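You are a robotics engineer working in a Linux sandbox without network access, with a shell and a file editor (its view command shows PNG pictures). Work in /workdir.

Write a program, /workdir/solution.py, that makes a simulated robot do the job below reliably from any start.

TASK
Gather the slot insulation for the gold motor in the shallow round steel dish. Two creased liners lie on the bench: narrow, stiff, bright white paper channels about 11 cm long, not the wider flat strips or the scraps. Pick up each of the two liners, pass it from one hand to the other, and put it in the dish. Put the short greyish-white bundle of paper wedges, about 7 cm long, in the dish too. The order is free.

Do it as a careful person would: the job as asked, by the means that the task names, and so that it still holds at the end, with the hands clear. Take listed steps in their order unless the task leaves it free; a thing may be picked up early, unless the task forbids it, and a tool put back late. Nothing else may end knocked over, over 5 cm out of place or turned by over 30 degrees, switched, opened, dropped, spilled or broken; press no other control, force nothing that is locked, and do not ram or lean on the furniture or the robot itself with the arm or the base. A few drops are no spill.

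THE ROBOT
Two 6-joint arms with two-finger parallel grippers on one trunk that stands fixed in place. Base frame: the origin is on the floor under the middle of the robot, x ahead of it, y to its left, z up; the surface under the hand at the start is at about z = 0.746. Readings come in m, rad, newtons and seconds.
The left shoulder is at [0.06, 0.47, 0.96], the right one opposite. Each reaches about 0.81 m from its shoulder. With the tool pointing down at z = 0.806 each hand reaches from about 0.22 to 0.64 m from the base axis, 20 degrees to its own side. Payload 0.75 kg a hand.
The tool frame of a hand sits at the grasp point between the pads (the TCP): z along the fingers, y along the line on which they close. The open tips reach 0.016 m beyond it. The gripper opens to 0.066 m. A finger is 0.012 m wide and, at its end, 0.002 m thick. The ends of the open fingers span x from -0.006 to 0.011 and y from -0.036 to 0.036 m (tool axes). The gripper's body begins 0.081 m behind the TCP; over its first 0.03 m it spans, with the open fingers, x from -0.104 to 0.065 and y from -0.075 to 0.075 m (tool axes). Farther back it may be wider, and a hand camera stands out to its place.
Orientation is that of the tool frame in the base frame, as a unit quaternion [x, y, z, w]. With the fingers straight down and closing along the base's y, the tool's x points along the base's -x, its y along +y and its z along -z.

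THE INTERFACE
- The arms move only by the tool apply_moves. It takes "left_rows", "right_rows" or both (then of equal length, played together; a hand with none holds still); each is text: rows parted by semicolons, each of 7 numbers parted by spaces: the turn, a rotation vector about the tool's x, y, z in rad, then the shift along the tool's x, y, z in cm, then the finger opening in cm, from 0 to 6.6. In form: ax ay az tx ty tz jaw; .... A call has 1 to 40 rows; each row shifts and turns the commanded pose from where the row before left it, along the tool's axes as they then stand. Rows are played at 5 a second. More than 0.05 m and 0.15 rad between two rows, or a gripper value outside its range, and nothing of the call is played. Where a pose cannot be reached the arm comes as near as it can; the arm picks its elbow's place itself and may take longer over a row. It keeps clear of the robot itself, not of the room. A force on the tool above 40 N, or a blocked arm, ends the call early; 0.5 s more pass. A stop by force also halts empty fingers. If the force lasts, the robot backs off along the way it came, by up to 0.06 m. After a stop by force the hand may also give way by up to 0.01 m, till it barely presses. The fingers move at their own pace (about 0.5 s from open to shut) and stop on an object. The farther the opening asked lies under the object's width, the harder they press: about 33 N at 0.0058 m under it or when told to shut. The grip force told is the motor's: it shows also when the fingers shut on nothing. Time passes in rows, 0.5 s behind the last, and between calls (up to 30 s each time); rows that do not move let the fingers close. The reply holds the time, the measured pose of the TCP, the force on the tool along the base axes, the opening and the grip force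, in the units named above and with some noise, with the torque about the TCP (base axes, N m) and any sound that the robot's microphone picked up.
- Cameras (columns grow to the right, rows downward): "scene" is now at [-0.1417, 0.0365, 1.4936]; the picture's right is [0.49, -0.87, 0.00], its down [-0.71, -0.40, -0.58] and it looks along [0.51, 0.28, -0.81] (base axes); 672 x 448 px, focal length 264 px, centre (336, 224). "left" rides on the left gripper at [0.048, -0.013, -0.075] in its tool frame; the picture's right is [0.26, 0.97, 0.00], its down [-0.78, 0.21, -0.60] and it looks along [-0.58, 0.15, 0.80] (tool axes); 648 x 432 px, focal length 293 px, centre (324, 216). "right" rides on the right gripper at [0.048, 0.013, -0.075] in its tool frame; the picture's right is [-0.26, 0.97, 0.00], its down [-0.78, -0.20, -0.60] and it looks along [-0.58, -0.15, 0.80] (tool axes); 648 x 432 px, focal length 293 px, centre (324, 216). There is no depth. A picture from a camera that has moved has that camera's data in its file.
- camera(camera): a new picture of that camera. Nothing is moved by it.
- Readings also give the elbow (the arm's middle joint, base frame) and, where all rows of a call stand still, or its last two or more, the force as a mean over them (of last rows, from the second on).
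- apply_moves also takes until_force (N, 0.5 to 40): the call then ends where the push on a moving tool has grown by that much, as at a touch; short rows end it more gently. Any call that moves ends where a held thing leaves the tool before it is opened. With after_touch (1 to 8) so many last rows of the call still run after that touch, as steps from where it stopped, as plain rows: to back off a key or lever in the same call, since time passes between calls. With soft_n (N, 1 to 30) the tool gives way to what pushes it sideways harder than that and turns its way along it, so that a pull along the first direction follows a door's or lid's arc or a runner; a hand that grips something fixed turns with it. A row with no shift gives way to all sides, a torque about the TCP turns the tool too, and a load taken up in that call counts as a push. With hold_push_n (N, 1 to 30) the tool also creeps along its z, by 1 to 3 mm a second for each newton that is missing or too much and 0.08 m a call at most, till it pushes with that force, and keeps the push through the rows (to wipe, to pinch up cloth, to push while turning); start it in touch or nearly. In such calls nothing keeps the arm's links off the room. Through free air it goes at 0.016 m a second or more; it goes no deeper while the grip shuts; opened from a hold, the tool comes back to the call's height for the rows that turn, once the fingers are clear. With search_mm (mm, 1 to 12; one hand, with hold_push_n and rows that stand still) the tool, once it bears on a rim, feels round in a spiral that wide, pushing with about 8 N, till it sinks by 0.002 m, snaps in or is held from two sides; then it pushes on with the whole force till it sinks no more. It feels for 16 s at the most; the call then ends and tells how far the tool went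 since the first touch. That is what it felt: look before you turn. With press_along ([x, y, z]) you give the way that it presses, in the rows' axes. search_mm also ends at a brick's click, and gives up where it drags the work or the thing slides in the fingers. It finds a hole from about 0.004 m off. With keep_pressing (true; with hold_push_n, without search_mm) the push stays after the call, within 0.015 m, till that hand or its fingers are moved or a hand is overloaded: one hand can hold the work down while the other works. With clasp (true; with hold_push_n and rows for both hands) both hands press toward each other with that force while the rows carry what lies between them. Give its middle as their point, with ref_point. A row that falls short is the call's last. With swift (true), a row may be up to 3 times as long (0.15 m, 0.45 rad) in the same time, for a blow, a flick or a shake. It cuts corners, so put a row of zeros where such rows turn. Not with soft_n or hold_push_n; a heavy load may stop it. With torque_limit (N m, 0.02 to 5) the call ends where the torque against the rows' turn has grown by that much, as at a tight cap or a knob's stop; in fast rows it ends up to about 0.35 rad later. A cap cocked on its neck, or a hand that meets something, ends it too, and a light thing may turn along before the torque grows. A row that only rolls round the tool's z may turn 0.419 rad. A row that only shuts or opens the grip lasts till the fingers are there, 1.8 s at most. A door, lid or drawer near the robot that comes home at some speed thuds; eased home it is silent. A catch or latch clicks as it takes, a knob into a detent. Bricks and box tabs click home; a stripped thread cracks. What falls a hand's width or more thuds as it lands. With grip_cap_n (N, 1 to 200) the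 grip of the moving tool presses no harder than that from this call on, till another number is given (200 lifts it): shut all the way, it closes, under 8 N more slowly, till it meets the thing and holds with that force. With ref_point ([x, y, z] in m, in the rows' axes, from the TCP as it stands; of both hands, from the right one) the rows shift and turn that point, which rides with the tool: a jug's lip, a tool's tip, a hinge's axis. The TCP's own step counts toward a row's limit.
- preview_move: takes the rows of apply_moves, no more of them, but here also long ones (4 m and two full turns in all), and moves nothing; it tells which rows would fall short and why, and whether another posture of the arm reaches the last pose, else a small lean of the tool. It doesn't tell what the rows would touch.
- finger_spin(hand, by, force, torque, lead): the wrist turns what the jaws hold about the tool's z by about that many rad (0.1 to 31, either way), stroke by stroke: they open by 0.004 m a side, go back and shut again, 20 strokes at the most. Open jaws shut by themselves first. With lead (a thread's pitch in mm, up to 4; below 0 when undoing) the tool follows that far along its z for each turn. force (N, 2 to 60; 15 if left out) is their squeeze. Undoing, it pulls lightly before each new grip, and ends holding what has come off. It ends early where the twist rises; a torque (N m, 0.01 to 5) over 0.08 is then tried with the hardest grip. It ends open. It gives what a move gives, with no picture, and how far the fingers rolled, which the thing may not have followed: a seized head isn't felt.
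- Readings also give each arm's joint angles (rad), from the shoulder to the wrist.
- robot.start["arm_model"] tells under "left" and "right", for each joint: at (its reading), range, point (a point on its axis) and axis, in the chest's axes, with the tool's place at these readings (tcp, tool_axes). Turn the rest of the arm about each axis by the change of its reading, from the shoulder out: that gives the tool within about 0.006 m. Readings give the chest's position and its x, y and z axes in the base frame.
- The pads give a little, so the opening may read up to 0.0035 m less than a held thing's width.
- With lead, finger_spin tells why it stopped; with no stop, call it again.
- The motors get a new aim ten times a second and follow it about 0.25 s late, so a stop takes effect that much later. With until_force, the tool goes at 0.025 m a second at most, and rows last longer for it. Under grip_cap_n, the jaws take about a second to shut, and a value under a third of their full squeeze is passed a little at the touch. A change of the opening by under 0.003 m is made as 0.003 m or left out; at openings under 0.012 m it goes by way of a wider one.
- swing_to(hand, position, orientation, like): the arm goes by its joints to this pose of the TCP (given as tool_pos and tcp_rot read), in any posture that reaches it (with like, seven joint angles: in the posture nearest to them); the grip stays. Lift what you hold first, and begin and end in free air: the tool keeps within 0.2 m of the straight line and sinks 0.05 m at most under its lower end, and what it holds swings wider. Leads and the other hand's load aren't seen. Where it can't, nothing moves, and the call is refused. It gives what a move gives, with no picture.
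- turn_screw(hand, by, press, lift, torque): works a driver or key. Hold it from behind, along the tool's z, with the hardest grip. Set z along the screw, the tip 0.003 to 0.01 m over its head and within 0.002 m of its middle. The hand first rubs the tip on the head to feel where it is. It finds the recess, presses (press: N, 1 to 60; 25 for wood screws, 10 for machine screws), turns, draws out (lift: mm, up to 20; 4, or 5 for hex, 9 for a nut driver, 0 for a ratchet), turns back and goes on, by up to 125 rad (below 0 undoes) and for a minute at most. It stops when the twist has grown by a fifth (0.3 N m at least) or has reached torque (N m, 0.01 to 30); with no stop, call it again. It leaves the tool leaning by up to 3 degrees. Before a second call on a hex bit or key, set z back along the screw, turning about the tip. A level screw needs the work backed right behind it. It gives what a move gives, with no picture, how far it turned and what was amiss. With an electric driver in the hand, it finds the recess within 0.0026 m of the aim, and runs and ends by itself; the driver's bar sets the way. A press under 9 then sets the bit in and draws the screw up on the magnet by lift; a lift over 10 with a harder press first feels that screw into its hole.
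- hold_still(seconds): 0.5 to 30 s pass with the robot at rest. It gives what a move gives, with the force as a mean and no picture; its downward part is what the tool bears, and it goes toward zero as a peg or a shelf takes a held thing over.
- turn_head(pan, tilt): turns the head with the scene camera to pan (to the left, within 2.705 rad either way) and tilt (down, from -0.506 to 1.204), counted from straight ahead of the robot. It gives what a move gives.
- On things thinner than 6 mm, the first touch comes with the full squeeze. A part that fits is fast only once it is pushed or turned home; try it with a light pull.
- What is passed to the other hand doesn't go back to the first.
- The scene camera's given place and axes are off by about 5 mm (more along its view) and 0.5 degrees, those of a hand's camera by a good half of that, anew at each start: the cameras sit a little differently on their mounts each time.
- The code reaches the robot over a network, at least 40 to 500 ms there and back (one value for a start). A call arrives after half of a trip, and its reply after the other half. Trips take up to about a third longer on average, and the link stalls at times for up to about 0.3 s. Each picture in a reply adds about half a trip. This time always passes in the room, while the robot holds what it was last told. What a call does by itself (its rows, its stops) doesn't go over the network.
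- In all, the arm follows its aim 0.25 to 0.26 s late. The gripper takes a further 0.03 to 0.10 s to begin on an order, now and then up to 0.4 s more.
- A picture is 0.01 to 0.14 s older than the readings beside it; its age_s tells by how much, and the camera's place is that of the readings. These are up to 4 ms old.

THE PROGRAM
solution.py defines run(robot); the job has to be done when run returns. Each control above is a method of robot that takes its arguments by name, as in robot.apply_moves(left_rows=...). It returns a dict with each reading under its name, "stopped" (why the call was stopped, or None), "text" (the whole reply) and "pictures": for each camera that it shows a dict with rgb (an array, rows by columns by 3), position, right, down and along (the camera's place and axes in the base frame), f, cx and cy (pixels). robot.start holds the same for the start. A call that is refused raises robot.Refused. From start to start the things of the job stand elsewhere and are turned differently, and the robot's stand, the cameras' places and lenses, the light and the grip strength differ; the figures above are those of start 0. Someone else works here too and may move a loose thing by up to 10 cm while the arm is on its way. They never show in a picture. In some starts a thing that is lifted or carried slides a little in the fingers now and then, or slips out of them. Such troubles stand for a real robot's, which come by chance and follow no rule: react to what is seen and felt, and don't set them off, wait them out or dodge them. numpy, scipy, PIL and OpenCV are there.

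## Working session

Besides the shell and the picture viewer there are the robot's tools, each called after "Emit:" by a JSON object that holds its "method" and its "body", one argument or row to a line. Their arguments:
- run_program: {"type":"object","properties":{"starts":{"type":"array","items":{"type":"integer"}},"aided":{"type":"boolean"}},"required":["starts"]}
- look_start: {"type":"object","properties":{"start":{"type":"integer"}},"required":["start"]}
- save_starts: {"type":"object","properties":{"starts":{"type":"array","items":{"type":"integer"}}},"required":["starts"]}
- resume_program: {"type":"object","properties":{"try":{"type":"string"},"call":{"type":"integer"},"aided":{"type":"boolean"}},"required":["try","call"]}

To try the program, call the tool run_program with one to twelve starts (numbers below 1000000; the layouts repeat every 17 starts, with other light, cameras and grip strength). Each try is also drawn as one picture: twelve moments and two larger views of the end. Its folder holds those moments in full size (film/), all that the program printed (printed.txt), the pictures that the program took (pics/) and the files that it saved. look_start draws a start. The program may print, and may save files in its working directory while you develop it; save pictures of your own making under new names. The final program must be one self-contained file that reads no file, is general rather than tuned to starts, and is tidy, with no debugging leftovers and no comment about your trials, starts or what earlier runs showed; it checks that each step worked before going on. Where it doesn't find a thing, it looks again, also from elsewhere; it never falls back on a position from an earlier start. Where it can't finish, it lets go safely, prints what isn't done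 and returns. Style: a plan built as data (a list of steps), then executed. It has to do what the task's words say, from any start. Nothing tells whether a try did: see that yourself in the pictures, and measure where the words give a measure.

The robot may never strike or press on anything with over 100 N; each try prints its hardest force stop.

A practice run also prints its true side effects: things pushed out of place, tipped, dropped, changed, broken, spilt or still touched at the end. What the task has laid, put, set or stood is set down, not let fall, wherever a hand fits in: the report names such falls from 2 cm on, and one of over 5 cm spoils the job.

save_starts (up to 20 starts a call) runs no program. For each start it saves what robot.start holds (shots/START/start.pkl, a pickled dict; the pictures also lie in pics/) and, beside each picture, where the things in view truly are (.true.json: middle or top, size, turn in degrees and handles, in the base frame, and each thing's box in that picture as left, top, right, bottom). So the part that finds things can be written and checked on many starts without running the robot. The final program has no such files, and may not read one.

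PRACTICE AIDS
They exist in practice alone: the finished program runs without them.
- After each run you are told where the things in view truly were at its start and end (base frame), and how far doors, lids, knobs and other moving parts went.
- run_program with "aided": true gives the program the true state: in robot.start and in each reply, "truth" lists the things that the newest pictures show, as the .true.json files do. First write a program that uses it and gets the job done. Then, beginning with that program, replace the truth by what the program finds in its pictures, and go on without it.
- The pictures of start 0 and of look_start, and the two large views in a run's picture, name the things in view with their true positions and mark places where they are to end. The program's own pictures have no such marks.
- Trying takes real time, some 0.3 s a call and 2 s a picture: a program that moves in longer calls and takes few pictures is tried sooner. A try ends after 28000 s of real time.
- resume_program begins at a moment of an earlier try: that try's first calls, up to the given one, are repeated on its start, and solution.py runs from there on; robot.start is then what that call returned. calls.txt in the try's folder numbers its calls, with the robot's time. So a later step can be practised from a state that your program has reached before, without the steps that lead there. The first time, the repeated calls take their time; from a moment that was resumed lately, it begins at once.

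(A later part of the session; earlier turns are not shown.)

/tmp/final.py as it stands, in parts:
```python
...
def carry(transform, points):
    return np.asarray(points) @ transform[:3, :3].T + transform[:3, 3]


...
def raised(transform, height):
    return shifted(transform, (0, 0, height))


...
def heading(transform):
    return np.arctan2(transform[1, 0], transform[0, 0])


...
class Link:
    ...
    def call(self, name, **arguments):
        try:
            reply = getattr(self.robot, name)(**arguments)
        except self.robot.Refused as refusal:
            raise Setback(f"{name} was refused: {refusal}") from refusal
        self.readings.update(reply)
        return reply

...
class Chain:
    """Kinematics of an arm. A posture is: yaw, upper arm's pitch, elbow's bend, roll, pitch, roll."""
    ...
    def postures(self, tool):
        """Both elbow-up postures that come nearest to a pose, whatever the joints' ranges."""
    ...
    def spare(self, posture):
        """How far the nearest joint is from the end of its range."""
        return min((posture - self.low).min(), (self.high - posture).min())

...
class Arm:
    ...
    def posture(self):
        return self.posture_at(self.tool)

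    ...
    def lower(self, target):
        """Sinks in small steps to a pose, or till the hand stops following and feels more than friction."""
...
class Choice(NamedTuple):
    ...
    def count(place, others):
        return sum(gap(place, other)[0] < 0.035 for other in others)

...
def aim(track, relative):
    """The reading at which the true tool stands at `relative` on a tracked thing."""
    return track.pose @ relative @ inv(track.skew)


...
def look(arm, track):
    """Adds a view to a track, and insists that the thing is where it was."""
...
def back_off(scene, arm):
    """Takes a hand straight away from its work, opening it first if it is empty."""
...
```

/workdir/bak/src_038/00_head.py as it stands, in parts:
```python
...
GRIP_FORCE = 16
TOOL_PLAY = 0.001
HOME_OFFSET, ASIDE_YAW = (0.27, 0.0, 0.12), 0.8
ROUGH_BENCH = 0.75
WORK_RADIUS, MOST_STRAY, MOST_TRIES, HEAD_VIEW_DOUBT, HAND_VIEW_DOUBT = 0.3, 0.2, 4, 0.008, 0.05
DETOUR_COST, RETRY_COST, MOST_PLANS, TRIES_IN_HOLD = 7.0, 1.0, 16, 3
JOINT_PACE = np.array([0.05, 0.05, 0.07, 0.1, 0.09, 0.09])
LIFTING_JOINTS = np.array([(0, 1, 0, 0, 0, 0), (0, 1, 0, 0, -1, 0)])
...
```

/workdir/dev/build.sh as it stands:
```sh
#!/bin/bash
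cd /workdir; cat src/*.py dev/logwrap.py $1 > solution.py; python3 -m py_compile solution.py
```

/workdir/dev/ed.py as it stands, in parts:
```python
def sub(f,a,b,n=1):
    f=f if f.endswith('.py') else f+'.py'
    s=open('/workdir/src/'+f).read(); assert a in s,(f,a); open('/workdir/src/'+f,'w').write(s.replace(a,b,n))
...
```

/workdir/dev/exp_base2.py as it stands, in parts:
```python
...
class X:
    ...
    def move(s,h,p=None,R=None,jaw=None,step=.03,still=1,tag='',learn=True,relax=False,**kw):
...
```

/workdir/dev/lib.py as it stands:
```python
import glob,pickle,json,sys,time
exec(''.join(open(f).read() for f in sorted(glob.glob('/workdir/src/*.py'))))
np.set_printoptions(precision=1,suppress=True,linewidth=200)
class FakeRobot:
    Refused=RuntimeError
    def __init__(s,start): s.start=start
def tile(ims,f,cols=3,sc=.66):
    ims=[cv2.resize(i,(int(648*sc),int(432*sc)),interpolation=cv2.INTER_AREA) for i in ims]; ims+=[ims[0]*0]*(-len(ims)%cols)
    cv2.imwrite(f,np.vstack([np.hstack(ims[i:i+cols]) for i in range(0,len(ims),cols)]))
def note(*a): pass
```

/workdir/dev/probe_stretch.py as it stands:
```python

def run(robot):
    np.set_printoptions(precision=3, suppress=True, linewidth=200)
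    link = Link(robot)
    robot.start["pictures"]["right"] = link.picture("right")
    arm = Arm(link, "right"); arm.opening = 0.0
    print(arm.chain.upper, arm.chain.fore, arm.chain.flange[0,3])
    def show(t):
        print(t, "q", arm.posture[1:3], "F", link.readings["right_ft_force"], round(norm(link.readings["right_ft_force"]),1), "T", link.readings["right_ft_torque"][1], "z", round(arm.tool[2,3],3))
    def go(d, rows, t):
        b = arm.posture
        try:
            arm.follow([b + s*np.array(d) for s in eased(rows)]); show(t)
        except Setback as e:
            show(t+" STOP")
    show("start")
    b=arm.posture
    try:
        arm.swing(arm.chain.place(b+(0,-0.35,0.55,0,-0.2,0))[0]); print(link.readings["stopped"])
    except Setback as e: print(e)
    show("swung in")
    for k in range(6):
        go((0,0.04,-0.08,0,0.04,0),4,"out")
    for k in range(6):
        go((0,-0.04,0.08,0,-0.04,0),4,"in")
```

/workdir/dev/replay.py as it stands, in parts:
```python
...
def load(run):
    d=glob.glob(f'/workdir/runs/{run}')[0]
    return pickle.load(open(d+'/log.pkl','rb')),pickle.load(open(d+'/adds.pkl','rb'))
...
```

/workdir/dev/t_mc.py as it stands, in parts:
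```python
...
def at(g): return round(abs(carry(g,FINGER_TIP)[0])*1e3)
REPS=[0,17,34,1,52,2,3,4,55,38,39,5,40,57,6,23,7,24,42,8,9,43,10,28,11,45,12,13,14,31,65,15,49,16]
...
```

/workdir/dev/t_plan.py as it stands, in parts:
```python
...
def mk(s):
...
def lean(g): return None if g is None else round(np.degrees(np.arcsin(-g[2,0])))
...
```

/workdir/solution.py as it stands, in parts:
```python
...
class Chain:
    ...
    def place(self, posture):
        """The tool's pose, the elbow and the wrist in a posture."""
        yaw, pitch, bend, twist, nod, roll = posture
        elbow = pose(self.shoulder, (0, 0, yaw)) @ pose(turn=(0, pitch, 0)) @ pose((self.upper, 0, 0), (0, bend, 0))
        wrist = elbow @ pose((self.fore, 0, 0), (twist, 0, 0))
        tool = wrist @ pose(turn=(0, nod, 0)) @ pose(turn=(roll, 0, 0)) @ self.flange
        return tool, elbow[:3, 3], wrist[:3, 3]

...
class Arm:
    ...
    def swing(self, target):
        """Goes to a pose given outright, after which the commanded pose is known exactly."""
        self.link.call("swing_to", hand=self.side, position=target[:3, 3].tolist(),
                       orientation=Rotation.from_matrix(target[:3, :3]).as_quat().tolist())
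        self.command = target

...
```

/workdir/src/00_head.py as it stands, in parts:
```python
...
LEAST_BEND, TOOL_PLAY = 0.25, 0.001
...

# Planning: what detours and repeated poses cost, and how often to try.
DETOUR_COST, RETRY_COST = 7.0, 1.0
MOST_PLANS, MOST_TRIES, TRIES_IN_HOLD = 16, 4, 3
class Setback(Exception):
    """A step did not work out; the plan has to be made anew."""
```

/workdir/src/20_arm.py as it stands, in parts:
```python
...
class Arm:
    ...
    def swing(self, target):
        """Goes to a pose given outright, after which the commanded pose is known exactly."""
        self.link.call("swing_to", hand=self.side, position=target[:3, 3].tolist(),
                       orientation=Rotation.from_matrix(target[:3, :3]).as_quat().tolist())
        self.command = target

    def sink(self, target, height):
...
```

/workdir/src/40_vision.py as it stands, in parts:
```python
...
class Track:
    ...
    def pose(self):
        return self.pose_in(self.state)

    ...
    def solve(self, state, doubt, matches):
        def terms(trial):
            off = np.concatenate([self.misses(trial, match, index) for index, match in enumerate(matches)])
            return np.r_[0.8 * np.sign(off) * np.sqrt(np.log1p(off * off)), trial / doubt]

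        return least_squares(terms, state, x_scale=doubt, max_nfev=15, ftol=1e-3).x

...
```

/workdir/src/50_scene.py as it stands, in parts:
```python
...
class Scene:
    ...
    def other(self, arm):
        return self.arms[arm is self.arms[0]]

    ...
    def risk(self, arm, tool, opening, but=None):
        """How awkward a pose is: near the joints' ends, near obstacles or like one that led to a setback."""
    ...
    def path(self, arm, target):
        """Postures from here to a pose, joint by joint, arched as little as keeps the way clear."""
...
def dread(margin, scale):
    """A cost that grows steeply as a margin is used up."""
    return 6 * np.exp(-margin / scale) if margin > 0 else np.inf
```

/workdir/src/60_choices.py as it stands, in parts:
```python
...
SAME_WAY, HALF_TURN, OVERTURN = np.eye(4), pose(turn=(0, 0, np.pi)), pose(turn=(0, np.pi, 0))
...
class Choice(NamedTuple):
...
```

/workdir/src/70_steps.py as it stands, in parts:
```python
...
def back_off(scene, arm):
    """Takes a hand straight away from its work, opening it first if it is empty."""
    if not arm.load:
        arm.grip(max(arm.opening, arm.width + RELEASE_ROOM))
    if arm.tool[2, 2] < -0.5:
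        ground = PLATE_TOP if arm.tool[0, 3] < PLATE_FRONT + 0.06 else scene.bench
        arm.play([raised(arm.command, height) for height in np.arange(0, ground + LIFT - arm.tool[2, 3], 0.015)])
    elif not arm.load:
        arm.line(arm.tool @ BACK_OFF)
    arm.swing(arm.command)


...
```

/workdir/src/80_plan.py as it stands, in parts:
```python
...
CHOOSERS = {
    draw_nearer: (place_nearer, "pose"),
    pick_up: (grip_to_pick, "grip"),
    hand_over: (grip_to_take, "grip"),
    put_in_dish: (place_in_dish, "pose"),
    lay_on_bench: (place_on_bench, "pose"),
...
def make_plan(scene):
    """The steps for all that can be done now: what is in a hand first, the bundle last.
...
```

View /workdir/pics/v.png

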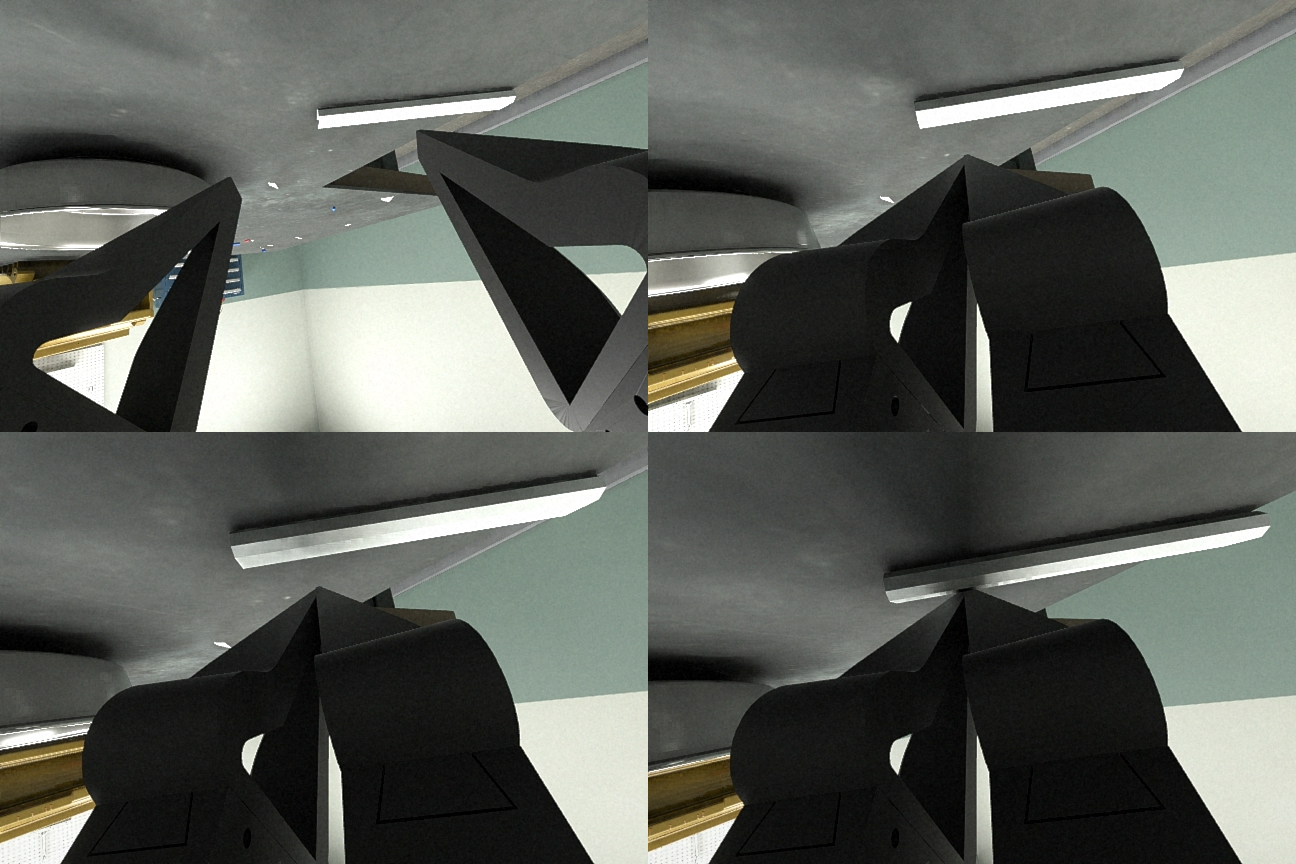

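```bash
cd /workdir && cat dev/logwrap.py | head -70; ls runs/039_start4012 runs/039* -d | head -3; ls $(ls -d runs/039* | head -1) | head; cat dev/replay.py | head -40
```

```text
import pickle as _pickle, time as _time, sys as _sys, copy as _copy
_run = run; _adds = []; _log = []; _notes = []
def note(*a):
    with np.printoptions(precision=1, suppress=True, linewidth=200):
        _notes.append(f'{len(_log) - 1:3} ' + ' '.join(str(round(float(x), 2) if isinstance(x, (float, np.floating)) else x) for x in a))
def overlay(tr, text=''):
    view, support, state, doubt, n = tr.trace
    im = view.rgb[..., ::-1].astype(np.uint8).copy(); im[..., 0] = np.where(view.shown < .5, np.minimum(im[..., 0].astype(int) + 40, 255), im[..., 0])
    ms = tr.matches; tr.matches = ms[:n]; m, _ = tr.expect(state, view); tr.matches = ms
    for u in m.pixels.clip(-999, 999): cv2.circle(im, tuple((u * 16).round().astype(int)), 18, (0, 0, 255), -1, cv2.LINE_AA, 4)
    cv2.putText(im, f'{text} {support:.2f}', (5, im.shape[0] - 8), 0, .8, (0, 255, 255), 2); return im
def describe(t, seen):
    view, support, state, doubt, n = t.trace
    return (t.shape.name[:5], "ok" if seen else "NO", support, "d", state[:3] * 1e3, "r", np.degrees(state[3:6]), "skew", np.degrees(state[6:9]), "sz", state[9:11] * 100, "play", state[-3:] * 1e3)
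_vinit = View.__init__
def _vi(s, picture, arm=None, *a, **k):
    _vinit(s, picture, arm, *a, **k)
    s.meta = arm and dict(call=len(_log) - 1, side=arm.side, mount=arm.mount, mount_error=arm.mount_error, mount_support=arm.mount_support, width=arm.width, load=arm.load and (arm.load.shape.name, arm.load.grip))
View.__init__ = _vi
_tadd = Track.add
def _ta(t, view, *a, **k):
    first = not hasattr(t, 'number')
    if first: t.number = len(_adds); t.doubt0 = t.doubt.copy()
    seen = _tadd(t, view, *a, **k)
    callers = [_sys._getframe(i).f_code.co_name for i in (1, 2, 3)]
    if view.meta and 'dish_among' not in callers:
        _adds.append(dict(track=t.number, shape=t.shape.name, guess=t.guess, doubt=t.doubt0, args=(a, k), callers=callers, seen=seen, state=t.trace[2], support=t.trace[1], **view.meta))
        cv2.imwrite(f"ov{len(_adds):03}.jpg", overlay(t, f"{len(_adds)} {view.meta['side']}"))
        note(f"#{len(_adds)}", *describe(t, seen))
    return seen
Track.add = _ta
class _Logged:
    def __init__(s, robot):
        s._r = robot; s.Refused = robot.Refused; s.start = robot.start; _log.append(('start', {}, robot.start))
    def __getattr__(s, name):
        def call(**k):
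            try: r = getattr(s._r, name)(**k)
            except s.Refused as e:
                _log.append((name, k, str(e))); raise
            _log.append((name, k, r)); return r
        return call
def run(robot):
    del _adds[:], _log[:], _notes[:]
    try: _run(_Logged(robot))
    finally:
        _pickle.dump(_log, open('log.pkl', 'wb')); _pickle.dump(_adds, open('adds.pkl', 'wb')); open('notes.txt', 'w').write('\n'.join(_notes) + '\n')
runs/039_start281161
runs/039_start345678
runs/039_start456001
adds.pkl
calls.txt
film
film.png
log.pkl
notes.txt
ov001.jpg
ov002.jpg
ov003.jpg
ov004.jpg
from lib import *
import types
_w=open('/workdir/dev/logwrap.py').read()
exec(_w[_w.index('def overlay'):_w.index('_vinit =')])
SH={s.name:s for s in(LINER,BUNDLE,DISH)}
def load(run):
    d=glob.glob(f'/workdir/runs/{run}')[0]
    return pickle.load(open(d+'/log.pkl','rb')),pickle.load(open(d+'/adds.pkl','rb'))
def pic(L,a): return L[a['call']][2]['pictures'][a['side']]
def mkarm(a): return types.SimpleNamespace(**{k:a[k] for k in('mount','mount_error','mount_support','width','side')})
def mkview(L,a):
    v=View(pic(L,a),mkarm(a))
    if a['callers'][0] in('check_hold','look_at_load'): v.anchor=np.eye(4)
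    elif a['load']: v.hide(carry(inv(a['load'][1]),SH[a['load'][0]].points),8)
    return v
def runs(*pats): return [d.split('/')[-2] for p in pats for d in sorted(glob.glob(f'/workdir/runs/{p}/adds.pkl') or glob.glob(f'/workdir/runs/{p}*/adds.pkl'))]
def fmt(*a): return ' '.join(str(round(float(x),2) if isinstance(x,(float,np.floating)) else x) for x in a)ls: cannot access 'runs/039_start4012': No such file or directory
```

```bash
cd /workdir && cat dev/lib.py | head -20; cat > dev/t_force.py <<'E'
from lib import *
from multiprocessing import Pool
def one(f):
    L=pickle.load(open(f,'rb')); st=L[0][2]; out=[]
    for side in('left','right'):
        try: ch=Chain(st,side)
        except Exception: return None
        rows=[]
        for n,k,r in L:
            if isinstance(r,dict) and f'{side}_ft_force' in r and n in('apply_moves','swing_to'):
                T=pose(r[f'{side}_tool_pos'],Rotation.from_quat(r[f'{side}_tcp_rot']).as_rotvec())
                rows.append((norm(r[f'{side}_ft_force']),ch.postures(T)[0][2]))
        rows=np.array(rows); i=rows[:,0].argmax()
        out.append(f'{side[0]} max {rows[i,0]:.0f}@{rows[i,1]:.2f} minb {rows[:,1].min():.2f}')
        out.append(rows[i,0])
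    return max(out[1],out[3]),f.split('/')[-2],out[0],out[2]
fs=[f for p in('03',) for f in sorted(glob.glob(f'/workdir/runs/{p}*/log.pkl'))]
with Pool(4) as p: R=[r for r in p.map(one,fs) if r]
R.sort(reverse=True)
print(len(R),np.percentile([r[0] for r in R],[10,50,90]))
for r in R[:28]: print(*r[1:])
E
cd dev && python3 t_force.py
```

```text
import glob,pickle,json,sys,time
exec(''.join(open(f).read() for f in sorted(glob.glob('/workdir/src/*.py'))))
np.set_printoptions(precision=1,suppress=True,linewidth=200)
class FakeRobot:
    Refused=RuntimeError
    def __init__(s,start): s.start=start
def tile(ims,f,cols=3,sc=.66):
    ims=[cv2.resize(i,(int(648*sc),int(432*sc)),interpolation=cv2.INTER_AREA) for i in ims]; ims+=[ims[0]*0]*(-len(ims)%cols)
    cv2.imwrite(f,np.vstack([np.hstack(ims[i:i+cols]) for i in range(0,len(ims),cols)]))
def note(*a): pass
56 [25.7 29.  32.3]
031_start10009 l max 18@1.01 minb 1.00 r max 35@0.50 minb 0.43
034_start10009 l max 18@0.99 minb 0.99 r max 35@0.66 minb 0.58
032_start10009 l max 4@1.62 minb 1.62 r max 34@0.60 minb 0.10
038_start853829 l max 34@0.56 minb 0.41 r max 25@0.89 minb 0.79
030_start10009 l max 19@1.18 minb 1.00 r max 33@0.65 minb 0.61
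037_start4017 l max 25@1.25 minb 1.02 r max 33@0.51 minb 0.43
035_start10009 l max 19@0.99 minb 0.99 r max 32@0.69 minb 0.66
038_start743993 l max 24@1.29 minb 1.00 r max 32@0.61 minb 0.59
038_start795845 l max 25@0.85 minb 0.79 r max 32@0.58 minb 0.51
038_start797829 l max 21@1.00 minb 0.99 r max 32@0.61 minb 0.56
037_start4019 l max 25@0.83 minb 0.76 r max 31@0.60 minb 0.50
035_start4002 l max 31@0.48 minb 0.37 r max 19@1.76 minb 1.28
033_start10009 l max 20@1.20 minb 1.00 r max 31@0.79 minb 0.76
039_start833660 l max 24@1.00 minb 0.93 r max 31@0.61 minb 0.60
037_start4014 l max 26@0.87 minb 0.79 r max 30@0.64 minb 0.55
038_start395967 l max 22@0.99 minb 0.93 r max 30@0.82 minb 0.75
039_start700501 l max 30@0.58 minb 0.39 r max 25@0.80 minb 0.72
039_start720720 l max 25@0.95 minb 0.87 r max 30@0.68 minb 0.58
038_start4012 l max 18@1.23 minb 1.17 r max 30@0.66 minb 0.59
037_start4015 l max 21@1.05 minb 0.94 r max 30@0.82 minb 0.73
038_start902400 l max 23@1.05 minb 1.00 r max 29@0.60 minb 0.54
037_start4018 l max 23@1.04 minb 0.99 r max 29@0.58 minb 0.56
039_start61234 l max 22@1.21 minb 1.14 r max 29@0.65 minb 0.59
038_start987131 l max 24@1.02 minb 0.92 r max 29@0.83 minb 0.70
037_start4012 l max 29@1.25 minb 1.19 r max 29@0.66 minb 0.63
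039_start345678 l max 18@1.24 minb 1.20 r max 29@0.65 minb 0.59
038_start673166 l max 22@1.90 minb 1.14 r max 29@0.67 minb 0.61
035_start4006 l max 26@0.84 minb 0.76 r max 29@0.76 minb 0.70
```

```bash
cd /workdir && python3 - <<'E'
s=open('dev/probe_stretch.py').read()
s=s[:s.index('    b=arm.posture\n    try')]+'''    for d in (0.06,0.06,-0.1,-0.1,0.1,0.5,-0.55,0.55):
        b=arm.posture
        try:
            arm.swing(arm.chain.place(b+(0,-d/2-0.02,d,0,-d/2+0.02,0))[0]); print(link.readings["stopped"])
        except Setback as e: print(e)
        show(f"swung {d}")
    print(link.readings["text"][:1500])
'''
open('dev/probe_stretch.py','w').write(s)
E
cat src/*.py dev/probe_stretch.py | grep -v '#DEV' > solution.py; cat dev/t_mc.py
```

```text
from t_plan import *
def setarm(a,T):
    R=a.link.readings;R[a.side+'_tool_pos']=T[:3,3];R[a.side+'_tcp_rot']=Rotation.from_matrix(T[:3,:3]).as_quat();p=a.chain.solve(T);R[a.side+'_joint angles']=[0]*5+[p[4],0];R[a.side+'_grip_width']=a.opening;return p
def go(sc,a,T):
    try: n=len(sc.path(a,T));r='' if sc.arch<.3 else f'arch{sc.arch:.2f}'
    except Setback as e: r='PATHFAIL'
    setarm(a,T);return r
def home(sc,a): a.load=None;a.opening=.066;return go(sc,a,a.home)
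def at(g): return round(abs(carry(g,FINGER_TIP)[0])*1e3)
REPS=[0,17,34,1,52,2,3,4,55,38,39,5,40,57,6,23,7,24,42,8,9,43,10,28,11,45,12,13,14,31,65,15,49,16]
REPS+=[204,272,223,258,209,296,211,213,214,215]
def benchframe(sc):
    b=sc.things[2].pose[:3,3];d=sc.can-b;return pose(b,(0,0,np.arctan2(d[1],d[0])))
ALL=[mk(s) for s in REPS];REPS=[s for s,sc in zip(REPS,ALL) if all(t.found for t in sc.things)];ALL=[mk(s) for s in REPS]
REL=[[carry(inv(benchframe(sc)),p[:3,3]) for p in (sc.dish,*sorted((t.pose for t in sc.things[:2]),key=lambda p:gap(p,sc.things[2].pose)[0]))] for sc in ALL]
def synth(seed):
    r=np.random.default_rng(seed);s=r.choice(REPS);sc=mk(s);B=benchframe(sc)
    while True:
        P=[carry(B,REL[r.integers(len(REL))][k]+(*r.normal(0,.015,2),0)) for k in range(3)]
        L=[lying(p,r.uniform(0,6.3)) for p in P[1:]];pts=[carry(l,LINER.points) for l in L];bp=carry(sc.things[2].pose,BUNDLE.points)
        if cdist(*pts).min()>.03 and min(norm((p-P[0])[:,:2],axis=1).min() for p in pts+[bp])>.1 and min(cdist(p,bp).min() for p in pts)>.04 and min(p[0] for p in P)>.2 and all(min(norm((p-a.chain.shoulder)[:2]) for a in sc.arms)<.74 for p in P): break
    sc.dish=lying(P[0],0)
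    for t,l in zip(sc.things,L): t.pose=l
    sc.bench_points=[carry(t.pose,t.shape.points) for t in sc.things]+[sc.dish[:3,3]]
    sc.desc=f'[{s} '+' '.join(f'({p[0]*1e3:.0f},{p[1]*1e3:.0f})' for p in P)+' '+' '.join(f'{np.degrees(heading(l)):.0f}' for l in L)+']'
    return sc
for s in range(int(sys.argv[1]),int(sys.argv[2])) if __name__=='__main__' else ():
    sc=synth(s);t0=time.time();o=[];plan=make_plan(sc);t1=time.time()-t0
    for st in plan:
        a,th=st.arguments[:2];n=st.action.__name__
        c=CHOOSERS[st.action][0](sc,*st.arguments);g=c.option
        if g is None: o.append(n+' INFEASIBLE');break
        if n=='pick_up':
            o.append(f'| {a.side[0].upper()} {c.cost:.1f} {lean(g)}/{at(g)}/c{abs(np.degrees(np.arcsin(g[2,1]))):.0f}'+go(sc,a,th.pose@g@FAR_LOOK));a.opening=.02;setarm(a,raised(th.pose@g,.1));a.load=th;th.grip=g if g[1,1]>0 else HALF_TURN@g
        if n=='hand_over':
            gv=sc.other(a);c=place_to_meet(sc,gv,th,g);P=c.option
            o.append(f'meet {c.cost:.1f} {lean(g)}/{at(g)}'+go(sc,gv,P@th.grip)+go(sc,a,P@OVERTURN@g@TAKER_LOOK));a.opening=.015;setarm(a,P@OVERTURN@g);gv.load=None;a.load=th;th.grip=g;setarm(gv,gv.tool@BACK_OFF);o[-1]+=home(sc,gv)
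        if n=='put_in_dish':
            o.append(f'put {c.cost:.1f} z{g[2,3]*1e3:.0f}'+go(sc,a,vantage(sc,a,sc.dish@g@th.grip,DISH_LOOK)));setarm(a,raised(sc.dish@g@th.grip,.1));th.in_dish=True
            th.pose=pose((*g[:2, 3], carry(g,th.shape.points)[:,2].max() - th.shape.half[2]), (0, 0, heading(g)));o[-1]+=home(sc,a)
        if n=='draw_nearer': o.append(f'| DRAW {c.cost:.1f}');th.pose=g
        if n[:3]=='lay':
            o.append(f'{n[7:].upper()} {c.cost:.1f}'+go(sc,a,raised(g@th.grip,.1)));th.pose=g;o[-1]+=home(sc,a)
    print(s,sc.desc,f'{t1:.0f}s',*o,'' if all(t.in_dish for t in sc.things) else 'UNFINISHED',flush=True)
```

Emit:
{"method": "resume_program", "body": {
  "try": "041_start63872",
  "call": 132
}}

```text
start 63872: the program ran to its end; ended at 310 s after 9 calls; force stops 2, the hardest at 40 N; side effects: liner is still touched; picture: runs/044_start63872/film.png
truly, at the start (base frame, m): creased slot liner middle [0.677, -0.461, 0.762], turned 168.0 degrees; steel parts dish middle [0.696, -0.673, 0.779], turned -55.0 degrees; creased slot liner middle [0.527, -0.604, 0.762], turned -127.0 degrees; short wedge bundle middle [0.456, -0.772, 0.765], turned 44.0 degrees
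truly, at the end (base frame, m): creased slot liner middle [0.575, -0.455, 0.792], turned 167.0 degrees; steel parts dish middle [0.696, -0.673, 0.779], turned -55.0 degrees; creased slot liner middle [0.7, -0.663, 0.775], turned -100.0 degrees; short wedge bundle middle [0.456, -0.772, 0.765], turned 44.0 degrees
0.305840039890136 0.3000206326238248 0.19980845827942317
start q [-0.394  0.375] F [-5.1, 0.3, -9.7] 11.0 T -0.42 z 0.885
stopped (right hand): the force on the tool passed its limit at 40 N (the readings are from after the stop); the commanded pose is now the measured one
swung 0.06 q [-0.391  0.435] F [25.6, -1.6, 3.1] 25.8 T 0.4 z 0.864
None
swung 0.06 q [-0.392  0.484] F [24.6, -1.0, -1.6] 24.7 T -0.33 z 0.85
None
swung -0.1 q [-0.355  0.397] F [-36.8, 1.8, -2.3] 36.9 T -0.4 z 0.854
None
swung -0.1 q [-0.321  0.319] F [-37.3, 1.5, -2.8] 37.4 T -0.38 z 0.858
stopped (right hand): the force on the tool passed its limit at 40 N (the readings are from after the stop); the commanded pose is now the measured one
swung 0.1 q [-0.33   0.392] F [-36.6, 2.9, -2.5] 36.8 T -0.42 z 0.841
None
swung 0.5 q [-0.548  0.888] F [28.7, -1.8, -5.1] 29.2 T 0.01 z 0.82
None
swung -0.55 q [-0.288  0.357] F [-38.1, 2.0, 0.7] 38.2 T -0.4 z 0.828
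None
swung 0.55 q [-0.533  0.908] F [28.8, -1.3, -4.8] 29.2 T 0.36 z 0.808
time_s: 310.1
left_tool_pos: [0.3294, 0.4697, 1.0792]
left_tcp_rot: [0.0, 1.0, -0.001, -0.002]
left_ft_force: [3.8, -0.9, 3.1]
left_ft_torque: [0.01, 0.27, -0.01]
left_grip_width: 0.0661
left_grip_force: 0.1
left_joint angles: [0.0, -0.291, 0.0, 1.813, 0.002, 1.625, 0.0]
left_elbow: [0.031, 0.47, 1.2642]
right_tool_pos: [0.5694, -0.4973, 0.8085]
right_tcp_rot: [-0.603, 0.793, 0.049, -0.065]
right_ft_force: [28.8, -1.3, -4.8]
right_ft_torque: [-0.05, 0.36, 0.01]
right_grip_width: 0.0143
right_grip_force: 15.1
right_joint angles: [-0.051, 0.843, 0.0, 1.103, -0.009, 1.36, -1.347]
right_elbow: [0.323, -0.4831, 1.115]
chest position: [-0.0001, -0.0001, 0.96]
chest axes: [[1.0, 0.0, 0.0], [0.0, 1.0, 0.0], [0.0, 0.0, 1.0]]
head pan, tilt: [0.0, 0.951]
stops so far: 2, the hardest at 40 N
```

```bash
cd /workdir && cat dev/ed.py; ls src; grep -n "LEAST_BEND\|DETOUR_COST, RETRY\|RETRY_COST \* like\|arm.swing(arm.command)" src/*.py; grep -n -A14 "^def go_down" src/*.py; cat dev/t_plan.py | head -30; nproc
```

```text
def sub(f,a,b,n=1):
    f=f if f.endswith('.py') else f+'.py'
    s=open('/workdir/src/'+f).read(); assert a in s,(f,a); open('/workdir/src/'+f,'w').write(s.replace(a,b,n))
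def func(f,name,new):
    import re; f=f if f.endswith('.py') else f+'.py'
    s=open('/workdir/src/'+f).read(); m=re.search(rf'^(def|class) {name}\b.*?(?=^\S|\Z)',s,re.S|re.M); assert m,name
    open('/workdir/src/'+f,'w').write(s[:m.start()]+(new.strip('\n')+'\n\n\n' if new else '')+s[m.end():])
00_head.py
10_geometry.py
20_arm.py
30_shapes.py
40_vision.py
50_scene.py
60_choices.py
70_steps.py
80_plan.py
src/00_head.py:38:LEAST_BEND, TOOL_PLAY = 0.25, 0.001
src/00_head.py:57:DETOUR_COST, RETRY_COST = 7.0, 1.0
src/20_arm.py:38:        self.low[2] = LEAST_BEND
src/50_scene.py:85:        return dread(arm.chain.spare(posture), 0.16) + dread(room, 0.008) + RETRY_COST * likeness
src/70_steps.py:334:    arm.swing(arm.command)
src/70_steps.py:167:def go_down(arm, track, grip):
src/70_steps.py-168-    """Lowers the fingers to a pose on a tracked thing, and anew if they are seen to have come down off it."""
src/70_steps.py-169-    height = track.shape.half[2]
src/70_steps.py-170-    down = pose((0, 0, -overhang(track.shape, grip, arm.opening))) @ grip
src/70_steps.py-171-    for _ in range(3):
src/70_steps.py-172-        arm.settle(raised(aim(track, down), 0.03), tolerance=0.006)
src/70_steps.py-173-        arm.sink(aim(track, down), 2 * height + 0.006)
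src/70_steps.py-174-        look(arm, track)
src/70_steps.py-175-        arm.lower(aim(track, down))
src/70_steps.py-176-        look(arm, track)
src/70_steps.py-177-        note("touch", (reached(arm, track) - down)[:3, 3] * 1e3, "grip", np.degrees(turn_between(np.eye(4), grip)))  #DEV
src/70_steps.py-178-        if (np.abs(reached(arm, track) - down)[:3, 3] < (0.005, 0.4 * PICK_ROOM, height)).all():
src/70_steps.py-179-            return
src/70_steps.py-180-
src/70_steps.py-181-
from lib import *
import os
def mk(s):
    st=pickle.load(open(f'shots/{s}/start.pkl','rb'));sc=Scene(FakeRobot(st));T={}
    for c in('scene','left','right'):
        for t in json.load(open(f'shots/{s}/pics/000_{c}.true.json'))['things']: T[(t['name'],tuple(t['centre']))]=t
    T=list(T.values());it=iter(sc.things[:2]);b=None
    for t in T:
        n=t['name'];c=np.array(t['centre']);c[:2]+=(c[:2]-[-.14,0])*float(os.environ.get('OUT',0))
        if 'creased' in n: th=next(it);th.pose=lying(c,np.radians(t[K]+90));th.found=True;sc.bench=c[2]-.004
        if 'bundle' in n: th=sc.things[2];th.pose=lying(c,np.radians(t[K]+90));th.found=True;b=c;by=np.radians(t[K]-93)
        if 'dish' in n: sc.dish=lying(c-[0,0,.018],0)
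        if 'varnish' in n: sc.can=c
    if sc.can is None: sc.can=b+pose(turn=(0,0,by))[:3,:3]@[.15,-.1,0]
    sc.bench_points=[carry(t.pose,t.shape.points) for t in sc.things if t.found]+[sc.dish[:3,3]]
    for a in sc.arms:
        sc.link.readings[a.side+'_tool_pos']=a.home[:3,3];sc.link.readings[a.side+'_tcp_rot']=Rotation.from_matrix(a.home[:3,:3]).as_quat()
    return sc
K=[k for k in json.load(open(f'shots/0/pics/000_scene.true.json'))['things'][0] if 'yaw' in k or 'turn' in k][0]
def lean(g): return None if g is None else round(np.degrees(np.arcsin(-g[2,0])))
if __name__=='__main__':
  for s in range(17):
    sc=mk(s);t0=time.time();o=[f'{s:2}']
    for th in sc.things:
        if not th.found: o.append('missing');continue
        o.append('|')
        if th.shape is BUNDLE:
            keep=[t.pose for t in sc.things[:2]]
            for t,y in zip(sc.things[:2],(-.012,.012)): t.in_dish=True;t.pose=pose((0,y,-.004))
        for a in sc.arms:
2
```

```bash
cd /workdir && python3 - <<'E'
import sys; sys.path.insert(0,'dev')
from ed import *
sub('00_head','LEAST_BEND, TOOL_PLAY = 0.25, 0.001\n','''TOOL_PLAY = 0.001

# The elbow: when it is nearly straight, the joints' friction reads as a force that can stop a move.
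LEAST_BEND, STRETCHED_BEND, EASY_BEND = 0.25, 0.58, 0.9
FOLDING_JOINTS = np.array([0, -0.7, 1, 0, -0.3, 0])
''')
sub('00_head','what detours and repeated poses cost','what detours, repeated poses and a stretched arm cost')
sub('00_head','DETOUR_COST, RETRY_COST = 7.0, 1.0','DETOUR_COST, RETRY_COST, STRETCH_COST = 7.0, 1.0, 25.0')
sub('50_scene','        return dread(arm.chain.spare(posture), 0.16) + dread(room, 0.008) + RETRY_COST * likeness',
'''        strain = dread(arm.chain.spare(posture), 0.16) + STRETCH_COST * max(STRETCHED_BEND - posture[2], 0)
        return strain + dread(room, 0.008) + RETRY_COST * likeness''')
sub('70_steps','''        arm.lower(aim(track, down))
        look(arm, track)
''','''        arm.lower(aim(track, down))
        if arm.opening:
            look(arm, track)
''')
sub('70_steps','''    """Lowers the fingers to a pose on a tracked thing, and anew if they are seen to have come down off it."""''',
'''    """Lowers the fingers to a pose on a tracked thing, and anew if they have come down off it.

    Once they are down, only open fingers leave a good view of it.
    """''')
sub('70_steps','''opening it first if it is empty."""''','''opening it first if it is empty, and folds a stretched arm in."""''')
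sub('70_steps','''    arm.swing(arm.command)
''','''    folded = arm.chain.place(arm.posture + (EASY_BEND - arm.posture[2]) * FOLDING_JOINTS)[0]
    fold = arm.posture[2] < STRETCHED_BEND and scene.risk(arm, folded, arm.width) < np.inf
    arm.swing(folded if fold else arm.command)
''')
E
cat > dev/t_bend.py <<'E'
import t_mc, lib
from t_mc import *
def run1(sc):
    o=[]
    for st in make_plan(sc):
        a,th=st.arguments[:2];n=st.action.__name__
        g=CHOOSERS[st.action][0](sc,*st.arguments).option
        if g is None: o.append('INFEASIBLE');break
        b=lambda T:min(a.chain.solve(raised(T,h),spare=-1)[2] for h in (0,.1))
        if n=='pick_up': o.append(f'{a.side[0].upper()}{lean(g)}c{abs(np.degrees(np.arcsin(g[2,1]))):.0f}:{b(th.pose@g):.2f}');a.load=th;th.grip=g if g[1,1]>0 else HALF_TURN@g
        if n=='hand_over': sc.other(a).load=None;a.load=th;th.grip=g;o.append(f'h{lean(g)}/{at(g)}')
        if n=='put_in_dish':
            o.append(f'd:{b(sc.dish@g@th.grip):.2f} |');th.in_dish=True;a.load=None
            th.pose=pose((*g[:2, 3], carry(g,th.shape.points)[:,2].max() - th.shape.half[2]), (0, 0, heading(g)))
        if n=='draw_nearer': o.append('DRAW');th.pose=g
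        if n[:3]=='lay': o.append(f'{n[7:].upper()}:{b(g@th.grip):.2f}');th.pose=g;a.load=None
    return ' '.join(o)
for s in REPS[int(sys.argv[1])::2]:
    r=[]
    for c in 0,25:
        lib.STRETCH_COST=c; r.append(run1(mk(s)))
    import re
    mb=[min(map(float,re.findall(r':([\d.]+)',x) or [9])) for x in r]
    print(s,mb,*(['\n   '+x for x in r] if r[0]!=r[1] else []),flush=True)
E
(PYTHONPATH=dev OMP_NUM_THREADS=1 python3 dev/t_bend.py 0 > /tmp/b0 2>&1 & PYTHONPATH=dev OMP_NUM_THREADS=1 python3 dev/t_bend.py 1 > /tmp/b1 2>&1; wait); cat /tmp/b0 /tmp/b1
```

```text
Traceback (most recent call last):
  File "/workdir/dev/t_bend.py", line 1, in <module>
    import t_mc, lib
  File "/workdir/dev/t_mc.py", line 1, in <module>
    from t_plan import *
  File "/workdir/dev/t_plan.py", line 1, in <module>
    from lib import *
  File "/workdir/dev/lib.py", line 2, in <module>
    exec(''.join(open(f).read() for f in sorted(glob.glob('/workdir/src/*.py'))))
    ~~~~^^^^^^^^^^^^^^^^^^^^^^^^^^^^^^^^^^^^^^^^^^^^^^^^^^^^^^^^^^^^^^^^^^^^^^^^^
  File "<string>", line 15, in <module>
ModuleNotFoundError: No module named 'cv2'
Traceback (most recent call last):
  File "/workdir/dev/t_bend.py", line 1, in <module>
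    import t_mc, lib
  File "/workdir/dev/t_mc.py", line 1, in <module>
    from t_plan import *
  File "/workdir/dev/t_plan.py", line 1, in <module>
    from lib import *
  File "/workdir/dev/lib.py", line 2, in <module>
    exec(''.join(open(f).read() for f in sorted(glob.glob('/workdir/src/*.py'))))
    ~~~~^^^^^^^^^^^^^^^^^^^^^^^^^^^^^^^^^^^^^^^^^^^^^^^^^^^^^^^^^^^^^^^^^^^^^^^^^
  File "<string>", line 15, in <module>
ModuleNotFoundError: No module named 'cv2'
```

```bash
cd /workdir && (OMP_NUM_THREADS=1 python3 dev/t_bend.py 0 > /tmp/b0 2>&1 & OMP_NUM_THREADS=1 python3 dev/t_bend.py 1 > /tmp/b1 2>&1; wait); cat /tmp/b0 /tmp/b1
```

```text
Still running in the background as job /tmp/bash_jobs.1000/5ab15983f242 (pid 13430).
```

```bash
cat /tmp/b0 /tmp/b1
```

```text
0 [0.69, 0.69]
34 [0.66, 0.66]
52 [0.67, 0.67]
3 [0.7, 0.7]
55 [0.53, 0.53]
39 [0.74, 0.74]
40 [0.74, 0.74]
6 [0.67, 0.67]
7 [0.4, 0.53] 
   L-8c0:0.40 h-15/0 d:1.56 | R30c0:1.98 BENCH:1.74 L-16c0:0.97 h-15/0 d:1.52 | R0c6:2.30 d:1.35 | 
   L0c6:0.53 h-15/0 d:1.56 | R30c0:1.98 BENCH:1.74 L-16c0:0.97 h-15/0 d:1.52 | R0c6:2.30 d:1.35 |
42 [1.02, 1.02]
9 [0.94, 0.94]
10 [0.79, 0.79]
11 [0.7, 0.7]
12 [0.88, 0.88]
14 [0.75, 0.75]
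65 [0.97, 0.97]
49 [0.87, 0.87]
204 [0.68, 0.68]
223 [0.56, 0.56]
209 [0.71, 0.71]
211 [0.62, 0.62]
214 [0.53, 0.53]
17 [0.94, 0.94]
1 [0.65, 0.65]
2 [0.51, 0.51]
4 [0.97, 0.97]
38 [0.95, 0.95]
5 [0.68, 0.68]
57 [0.79, 0.79]
23 [1.04, 1.04]
24 [0.95, 0.95]
8 [0.79, 0.79]
43 [0.82, 0.82]
28 [0.85, 0.85]
45 [0.59, 0.59]
13 [0.69, 0.69]
31 [0.65, 0.65]
15 [0.87, 0.87]
16 [0.83, 0.83]
272 [0.46, 0.46]
258 [0.86, 0.86]
296 [0.51, 0.51]
213 [0.75, 0.75]
215 [0.79, 0.79]
```

```bash
cd /workdir && cat > dev/x_stretch.py <<'E'

STRETCH_COST = 0.0
def grip_to_rake(scene, arm, thing): return Choice()
E
bash dev/build.sh dev/x_stretch.py
```

```text
(no output)
```

Emit:
{"method": "run_program", "body": {
  "starts": [63872]
}}

```text
start 63872: the program ran to its end; ended at 497 s after 237 calls; force stops 2, the hardest at 40 N; side effects: none; picture: runs/045_start63872/film.png
truly, at the start (base frame, m): creased slot liner middle [0.677, -0.461, 0.762], turned 168.0 degrees; steel parts dish middle [0.696, -0.673, 0.779], turned -55.0 degrees; creased slot liner middle [0.527, -0.604, 0.762], turned -127.0 degrees; short wedge bundle middle [0.456, -0.772, 0.765], turned 44.0 degrees
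truly, at the end (base frame, m): creased slot liner middle [0.696, -0.688, 0.775], turned 81.0 degrees; steel parts dish middle [0.696, -0.673, 0.779], turned -55.0 degrees; creased slot liner middle [0.7, -0.659, 0.775], turned -99.0 degrees; short wedge bundle middle [0.686, -0.659, 0.787], turned 21.0 degrees
Setback in lay_on_ledge: stopped in row 4 (right hand): the force on the tool passed its limit at 40 N (the readings are from after the stop); the commanded pose is now the measured one
Setback in lay_on_ledge: the right arm fell short
Both liners and the wedge bundle are in the dish.
```

```bash
cd /workdir && cat > dev/t_calls.py <<'E'
from lib import *
np.set_printoptions(precision=2)
L=pickle.load(open(glob.glob(f'/workdir/runs/{sys.argv[1]}*/log.pkl')[0],'rb')); side=sys.argv[2]; ch=Chain(L[0][2],side)
for i in range(int(sys.argv[3]),int(sys.argv[4])):
    n,k,r=L[i]
    if isinstance(r,dict) and f'{side}_ft_force' in r:
        T=pose(r[f'{side}_tool_pos'],Rotation.from_quat(r[f'{side}_tcp_rot']).as_rotvec())
        print(i,n,k.get(side+'_rows','').count(';')+1,ch.postures(T)[0],round(T[2,3],3),r[f'{side}_ft_force'],(r['stopped'] or '')[:20])
E
grep -n -B3 -A3 SETBACK runs/045*/notes.txt | cut -c1-150; python3 dev/t_calls.py 045 right 112 135
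```

```text
62-101 touch [ 0.3 -1.5 -0.2] grip [  0.    9.4 179.8]
63-102 closed right 14.3 13.8
64-103 226s lay_on_ledge right 0
65:104 SETBACK stopped in row 4 (right hand): the force on the tool passed its limit at 40 N (the readings are from after the stop); the commanded pos
66-104 228s withdraw
67-108 234s survey
68-110 survey 0 dish [ 690.3 -672.7  776.7] can [ 486. -969.  750.] None
69-110 plan 0 25.85
70-110 235s lay_on_ledge right 0
71:111 SETBACK the right arm fell short
72-111 239s withdraw
73-115 245s survey
74-117 survey 0 dish [ 698.9 -690.   769.7] can [ 486. -969.  750.] [ 460.6 -788.8]
112 hold_still 1 [-0.03 -0.2   0.05 -0.01  1.64 -1.37] 0.866 [-17.0, 0.3, 1.2] 
113 apply_moves 1 [-0.03 -0.2   0.05 -0.01  1.64 -1.37] 0.866 [-15.9, 0.0, 1.5] 
114 swing_to 1 [-0.03 -0.2   0.05 -0.01  1.64 -1.37] 0.866 [-16.0, 0.8, 0.4] 
115 swing_to 1 [-0.03 -0.74  0.89 -0.01  1.4  -1.37] 0.922 [29.1, -1.1, 2.1] 
116 turn_head 1 [-0.03 -0.74  0.9  -0.01  1.39 -1.37] 0.922 [29.7, -0.8, 1.7] 
118 apply_moves 30 [ 1.27 -0.89  1.04  0.    1.42 -1.87] 0.95 [6.3, 19.4, -0.1] 
121 apply_moves 5 [ 1.27 -0.86  1.11  0.01  1.31 -1.83] 0.918 [-0.1, 4.8, 7.3] 
123 apply_moves 5 [ 1.27 -0.82  1.17  0.01  1.22 -1.83] 0.883 [0.9, 5.1, 5.7] 
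125 apply_moves 4 [ 1.27 -0.8   1.19  0.01  1.18 -1.83] 0.866 [-0.8, 2.5, 4.9] 
126 apply_moves 3 [ 1.27 -0.79  1.19  0.01  1.18 -1.84] 0.862 [-1.1, 0.2, 5.3] 
127 apply_moves 3 [ 1.27 -0.79  1.19  0.01  1.17 -1.84] 0.86 [1.2, 5.0, 7.2] 
128 apply_moves 3 [ 1.27 -0.79  1.2   0.01  1.16 -1.83] 0.857 [2.4, 4.8, 6.6] 
129 apply_moves 3 [ 1.27 -0.78  1.2   0.01  1.16 -1.83] 0.853 [-1.6, -1.4, 4.1] 
130 apply_moves 3 [ 1.27 -0.78  1.2   0.01  1.15 -1.84] 0.851 [-0.2, -0.6, 5.0] 
131 apply_moves 3 [ 1.27 -0.77  1.2   0.01  1.15 -1.84] 0.85 [0.0, -3.0, 6.7] 
132 apply_moves 3 [ 1.27 -0.77  1.2   0.01  1.15 -1.84] 0.848 [-0.1, -1.6, 6.2] 
133 apply_moves 2 [ 1.27 -0.77  1.21  0.02  1.13 -1.84] 0.846 [-1.2, -0.2, 2.9] 
134 apply_moves 11 [ 1.27 -0.88  1.06  0.01  1.39 -1.83] 0.942 [-0.1, -2.1, -10.6] 
```

```bash
cd /workdir && python3 dev/t_calls.py 045 right 102 113; python3 - <<'E'
import pickle,glob
L=pickle.load(open(glob.glob('/workdir/runs/045*/log.pkl')[0],'rb'))
t=L[111][2]['text']; print([l for l in t.split('\n') if 'reach' in l or 'stop' in l or 'short' in l]); print(L[111][1]['right_rows'][:400])
E
grep -n -A14 "^def back_off" src/70_steps.py
```

```text
102 apply_moves 2 [-0.05 -0.28  0.51 -0.01  1.24 -1.35] 0.776 [-15.8, 0.6, 4.4] 
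103 apply_moves 9 [-0.06 -0.36  0.32 -0.    1.51 -1.36] 0.878 [-4.6, 0.9, -9.7] 
104 apply_moves 30 [-0.03 -0.37  0.32 -0.01  1.52 -1.37] 0.886 [-37.1, 1.3, -4.6] stopped in row 4 (ri
105 hold_still 1 [-0.03 -0.37  0.32 -0.01  1.53 -1.37] 0.887 [-37.4, 0.7, -3.9] 
106 apply_moves 1 [-0.03 -0.37  0.32 -0.01  1.53 -1.37] 0.887 [-37.9, 1.7, -4.2] 
107 swing_to 1 [-0.03 -0.37  0.32 -0.01  1.53 -1.37] 0.887 [-32.8, 2.5, -3.8] 
108 swing_to 1 [-0.03 -0.43  0.46 -0.01  1.48 -1.37] 0.878 [-34.6, 0.7, -4.6] stopped (right hand)
109 turn_head 1 [-0.03 -0.42  0.44 -0.01  1.49 -1.37] 0.877 [-37.1, 1.4, -4.4] 
111 apply_moves 31 [-0.03 -0.2   0.06 -0.01  1.64 -1.37] 0.866 [-17.8, 0.1, 1.1] 
112 hold_still 1 [-0.03 -0.2   0.05 -0.01  1.64 -1.37] 0.866 [-17.0, 0.3, 1.2] 
['right hand out of reach, approached as far as the arm can: row 1 (row 1: the arm is stretched; short by 0.014 m and 0.0 rad)', 'stops so far: 2, the hardest at 40 N']
0.022231 -0.004982 -0.004329 -0.871524 -2.964929 1.686389 0.000000; 0.022231 -0.004982 -0.004329 -0.850188 -2.930389 1.756209 0.000000; -0.000926 -0.001764 -0.021907 -0.763888 0.225604 -0.098229 0.000000; -0.001463 -0.002829 -0.029247 -1.226998 0.357772 -0.157935 0.000000; -0.025480 0.000838 -0.039465 -1.548959 0.945284 -0.218673 0.000000; -0.002190 -0.003827 -0.048819 -2.018584 0.579781 -0.256599
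329:def back_off(scene, arm):
330-    """Takes a hand straight away from its work, opening it first if it is empty, and folds a stretched arm in."""
331-    if not arm.load:
332-        arm.grip(max(arm.opening, arm.width + RELEASE_ROOM))
333-    if arm.tool[2, 2] < -0.5:
334-        ground = PLATE_TOP if arm.tool[0, 3] < PLATE_FRONT + 0.06 else scene.bench
335-        arm.play([raised(arm.command, height) for height in np.arange(0, ground + LIFT - arm.tool[2, 3], 0.015)])
336-    elif not arm.load:
337-        arm.line(arm.tool @ BACK_OFF)
338-    folded = arm.chain.place(arm.posture + (EASY_BEND - arm.posture[2]) * FOLDING_JOINTS)[0]
339-    fold = arm.posture[2] < STRETCHED_BEND and scene.risk(arm, folded, arm.width) < np.inf
340-    arm.swing(folded if fold else arm.command)
341-
342-
343-def withdraw(scene):
```

```bash
cd /workdir && python3 - <<'E'
import sys; sys.path.insert(0,'dev')
from ed import *
sub('20_arm','''        self.link.call("swing_to", hand=self.side, position=target[:3, 3].tolist(),
                       orientation=Rotation.from_matrix(target[:3, :3]).as_quat().tolist())
        self.command = target
''','''        reply = self.link.call("swing_to", hand=self.side, position=target[:3, 3].tolist(),
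                               orientation=Rotation.from_matrix(target[:3, :3]).as_quat().tolist())
        self.command = self.tool if reply["stopped"] else target
        if reply["stopped"]:
            raise Setback(reply["stopped"])
''')
sub('70_steps','''opening it first if it is empty, and folds a stretched arm in."""''','''opening it first if it is empty."""''')
sub('70_steps','''    folded = arm.chain.place(arm.posture + (EASY_BEND - arm.posture[2]) * FOLDING_JOINTS)[0]
    fold = arm.posture[2] < STRETCHED_BEND and scene.risk(arm, folded, arm.width) < np.inf
    arm.swing(folded if fold else arm.command)
''','''    arm.swing(arm.command)


def fold_in(scene, arm):
    """Bends a stretched elbow, where there is room, in as many brisk moves as it takes."""
    for _ in range(MOST_TRIES):
        folded = arm.chain.place(arm.posture + (EASY_BEND - arm.posture[2]) * FOLDING_JOINTS)[0]
        if arm.posture[2] > STRETCHED_BEND or scene.risk(arm, folded, arm.width) == np.inf:
            return
        with suppress(Setback):
            arm.swing(folded)
''')
sub('70_steps','''            back_off(scene, arm)
''','''            back_off(scene, arm)
        fold_in(scene, arm)
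''')
E
bash dev/build.sh dev/x_stretch.py
```

```text
(no output)
```

Emit:
{"method": "run_program", "body": {
  "starts": [63872]
}}

```text
start 63872: the program ran to its end; ended at 460 s after 215 calls; force stops 2, the hardest at 40 N; side effects: none; picture: runs/046_start63872/film.png
truly, at the start (base frame, m): creased slot liner middle [0.677, -0.461, 0.762], turned 168.0 degrees; steel parts dish middle [0.696, -0.673, 0.779], turned -55.0 degrees; creased slot liner middle [0.527, -0.604, 0.762], turned -127.0 degrees; short wedge bundle middle [0.456, -0.772, 0.765], turned 44.0 degrees
truly, at the end (base frame, m): creased slot liner middle [0.696, -0.686, 0.775], turned 80.0 degrees; steel parts dish middle [0.696, -0.673, 0.779], turned -55.0 degrees; creased slot liner middle [0.697, -0.663, 0.775], turned -100.0 degrees; short wedge bundle middle [0.689, -0.665, 0.787], turned 48.0 degrees
Setback in lay_on_ledge: stopped in row 3 (right hand): the force on the tool passed its limit at 40 N (the readings are from after the stop); the commanded pose is now the measured one
Both liners and the wedge bundle are in the dish.
```

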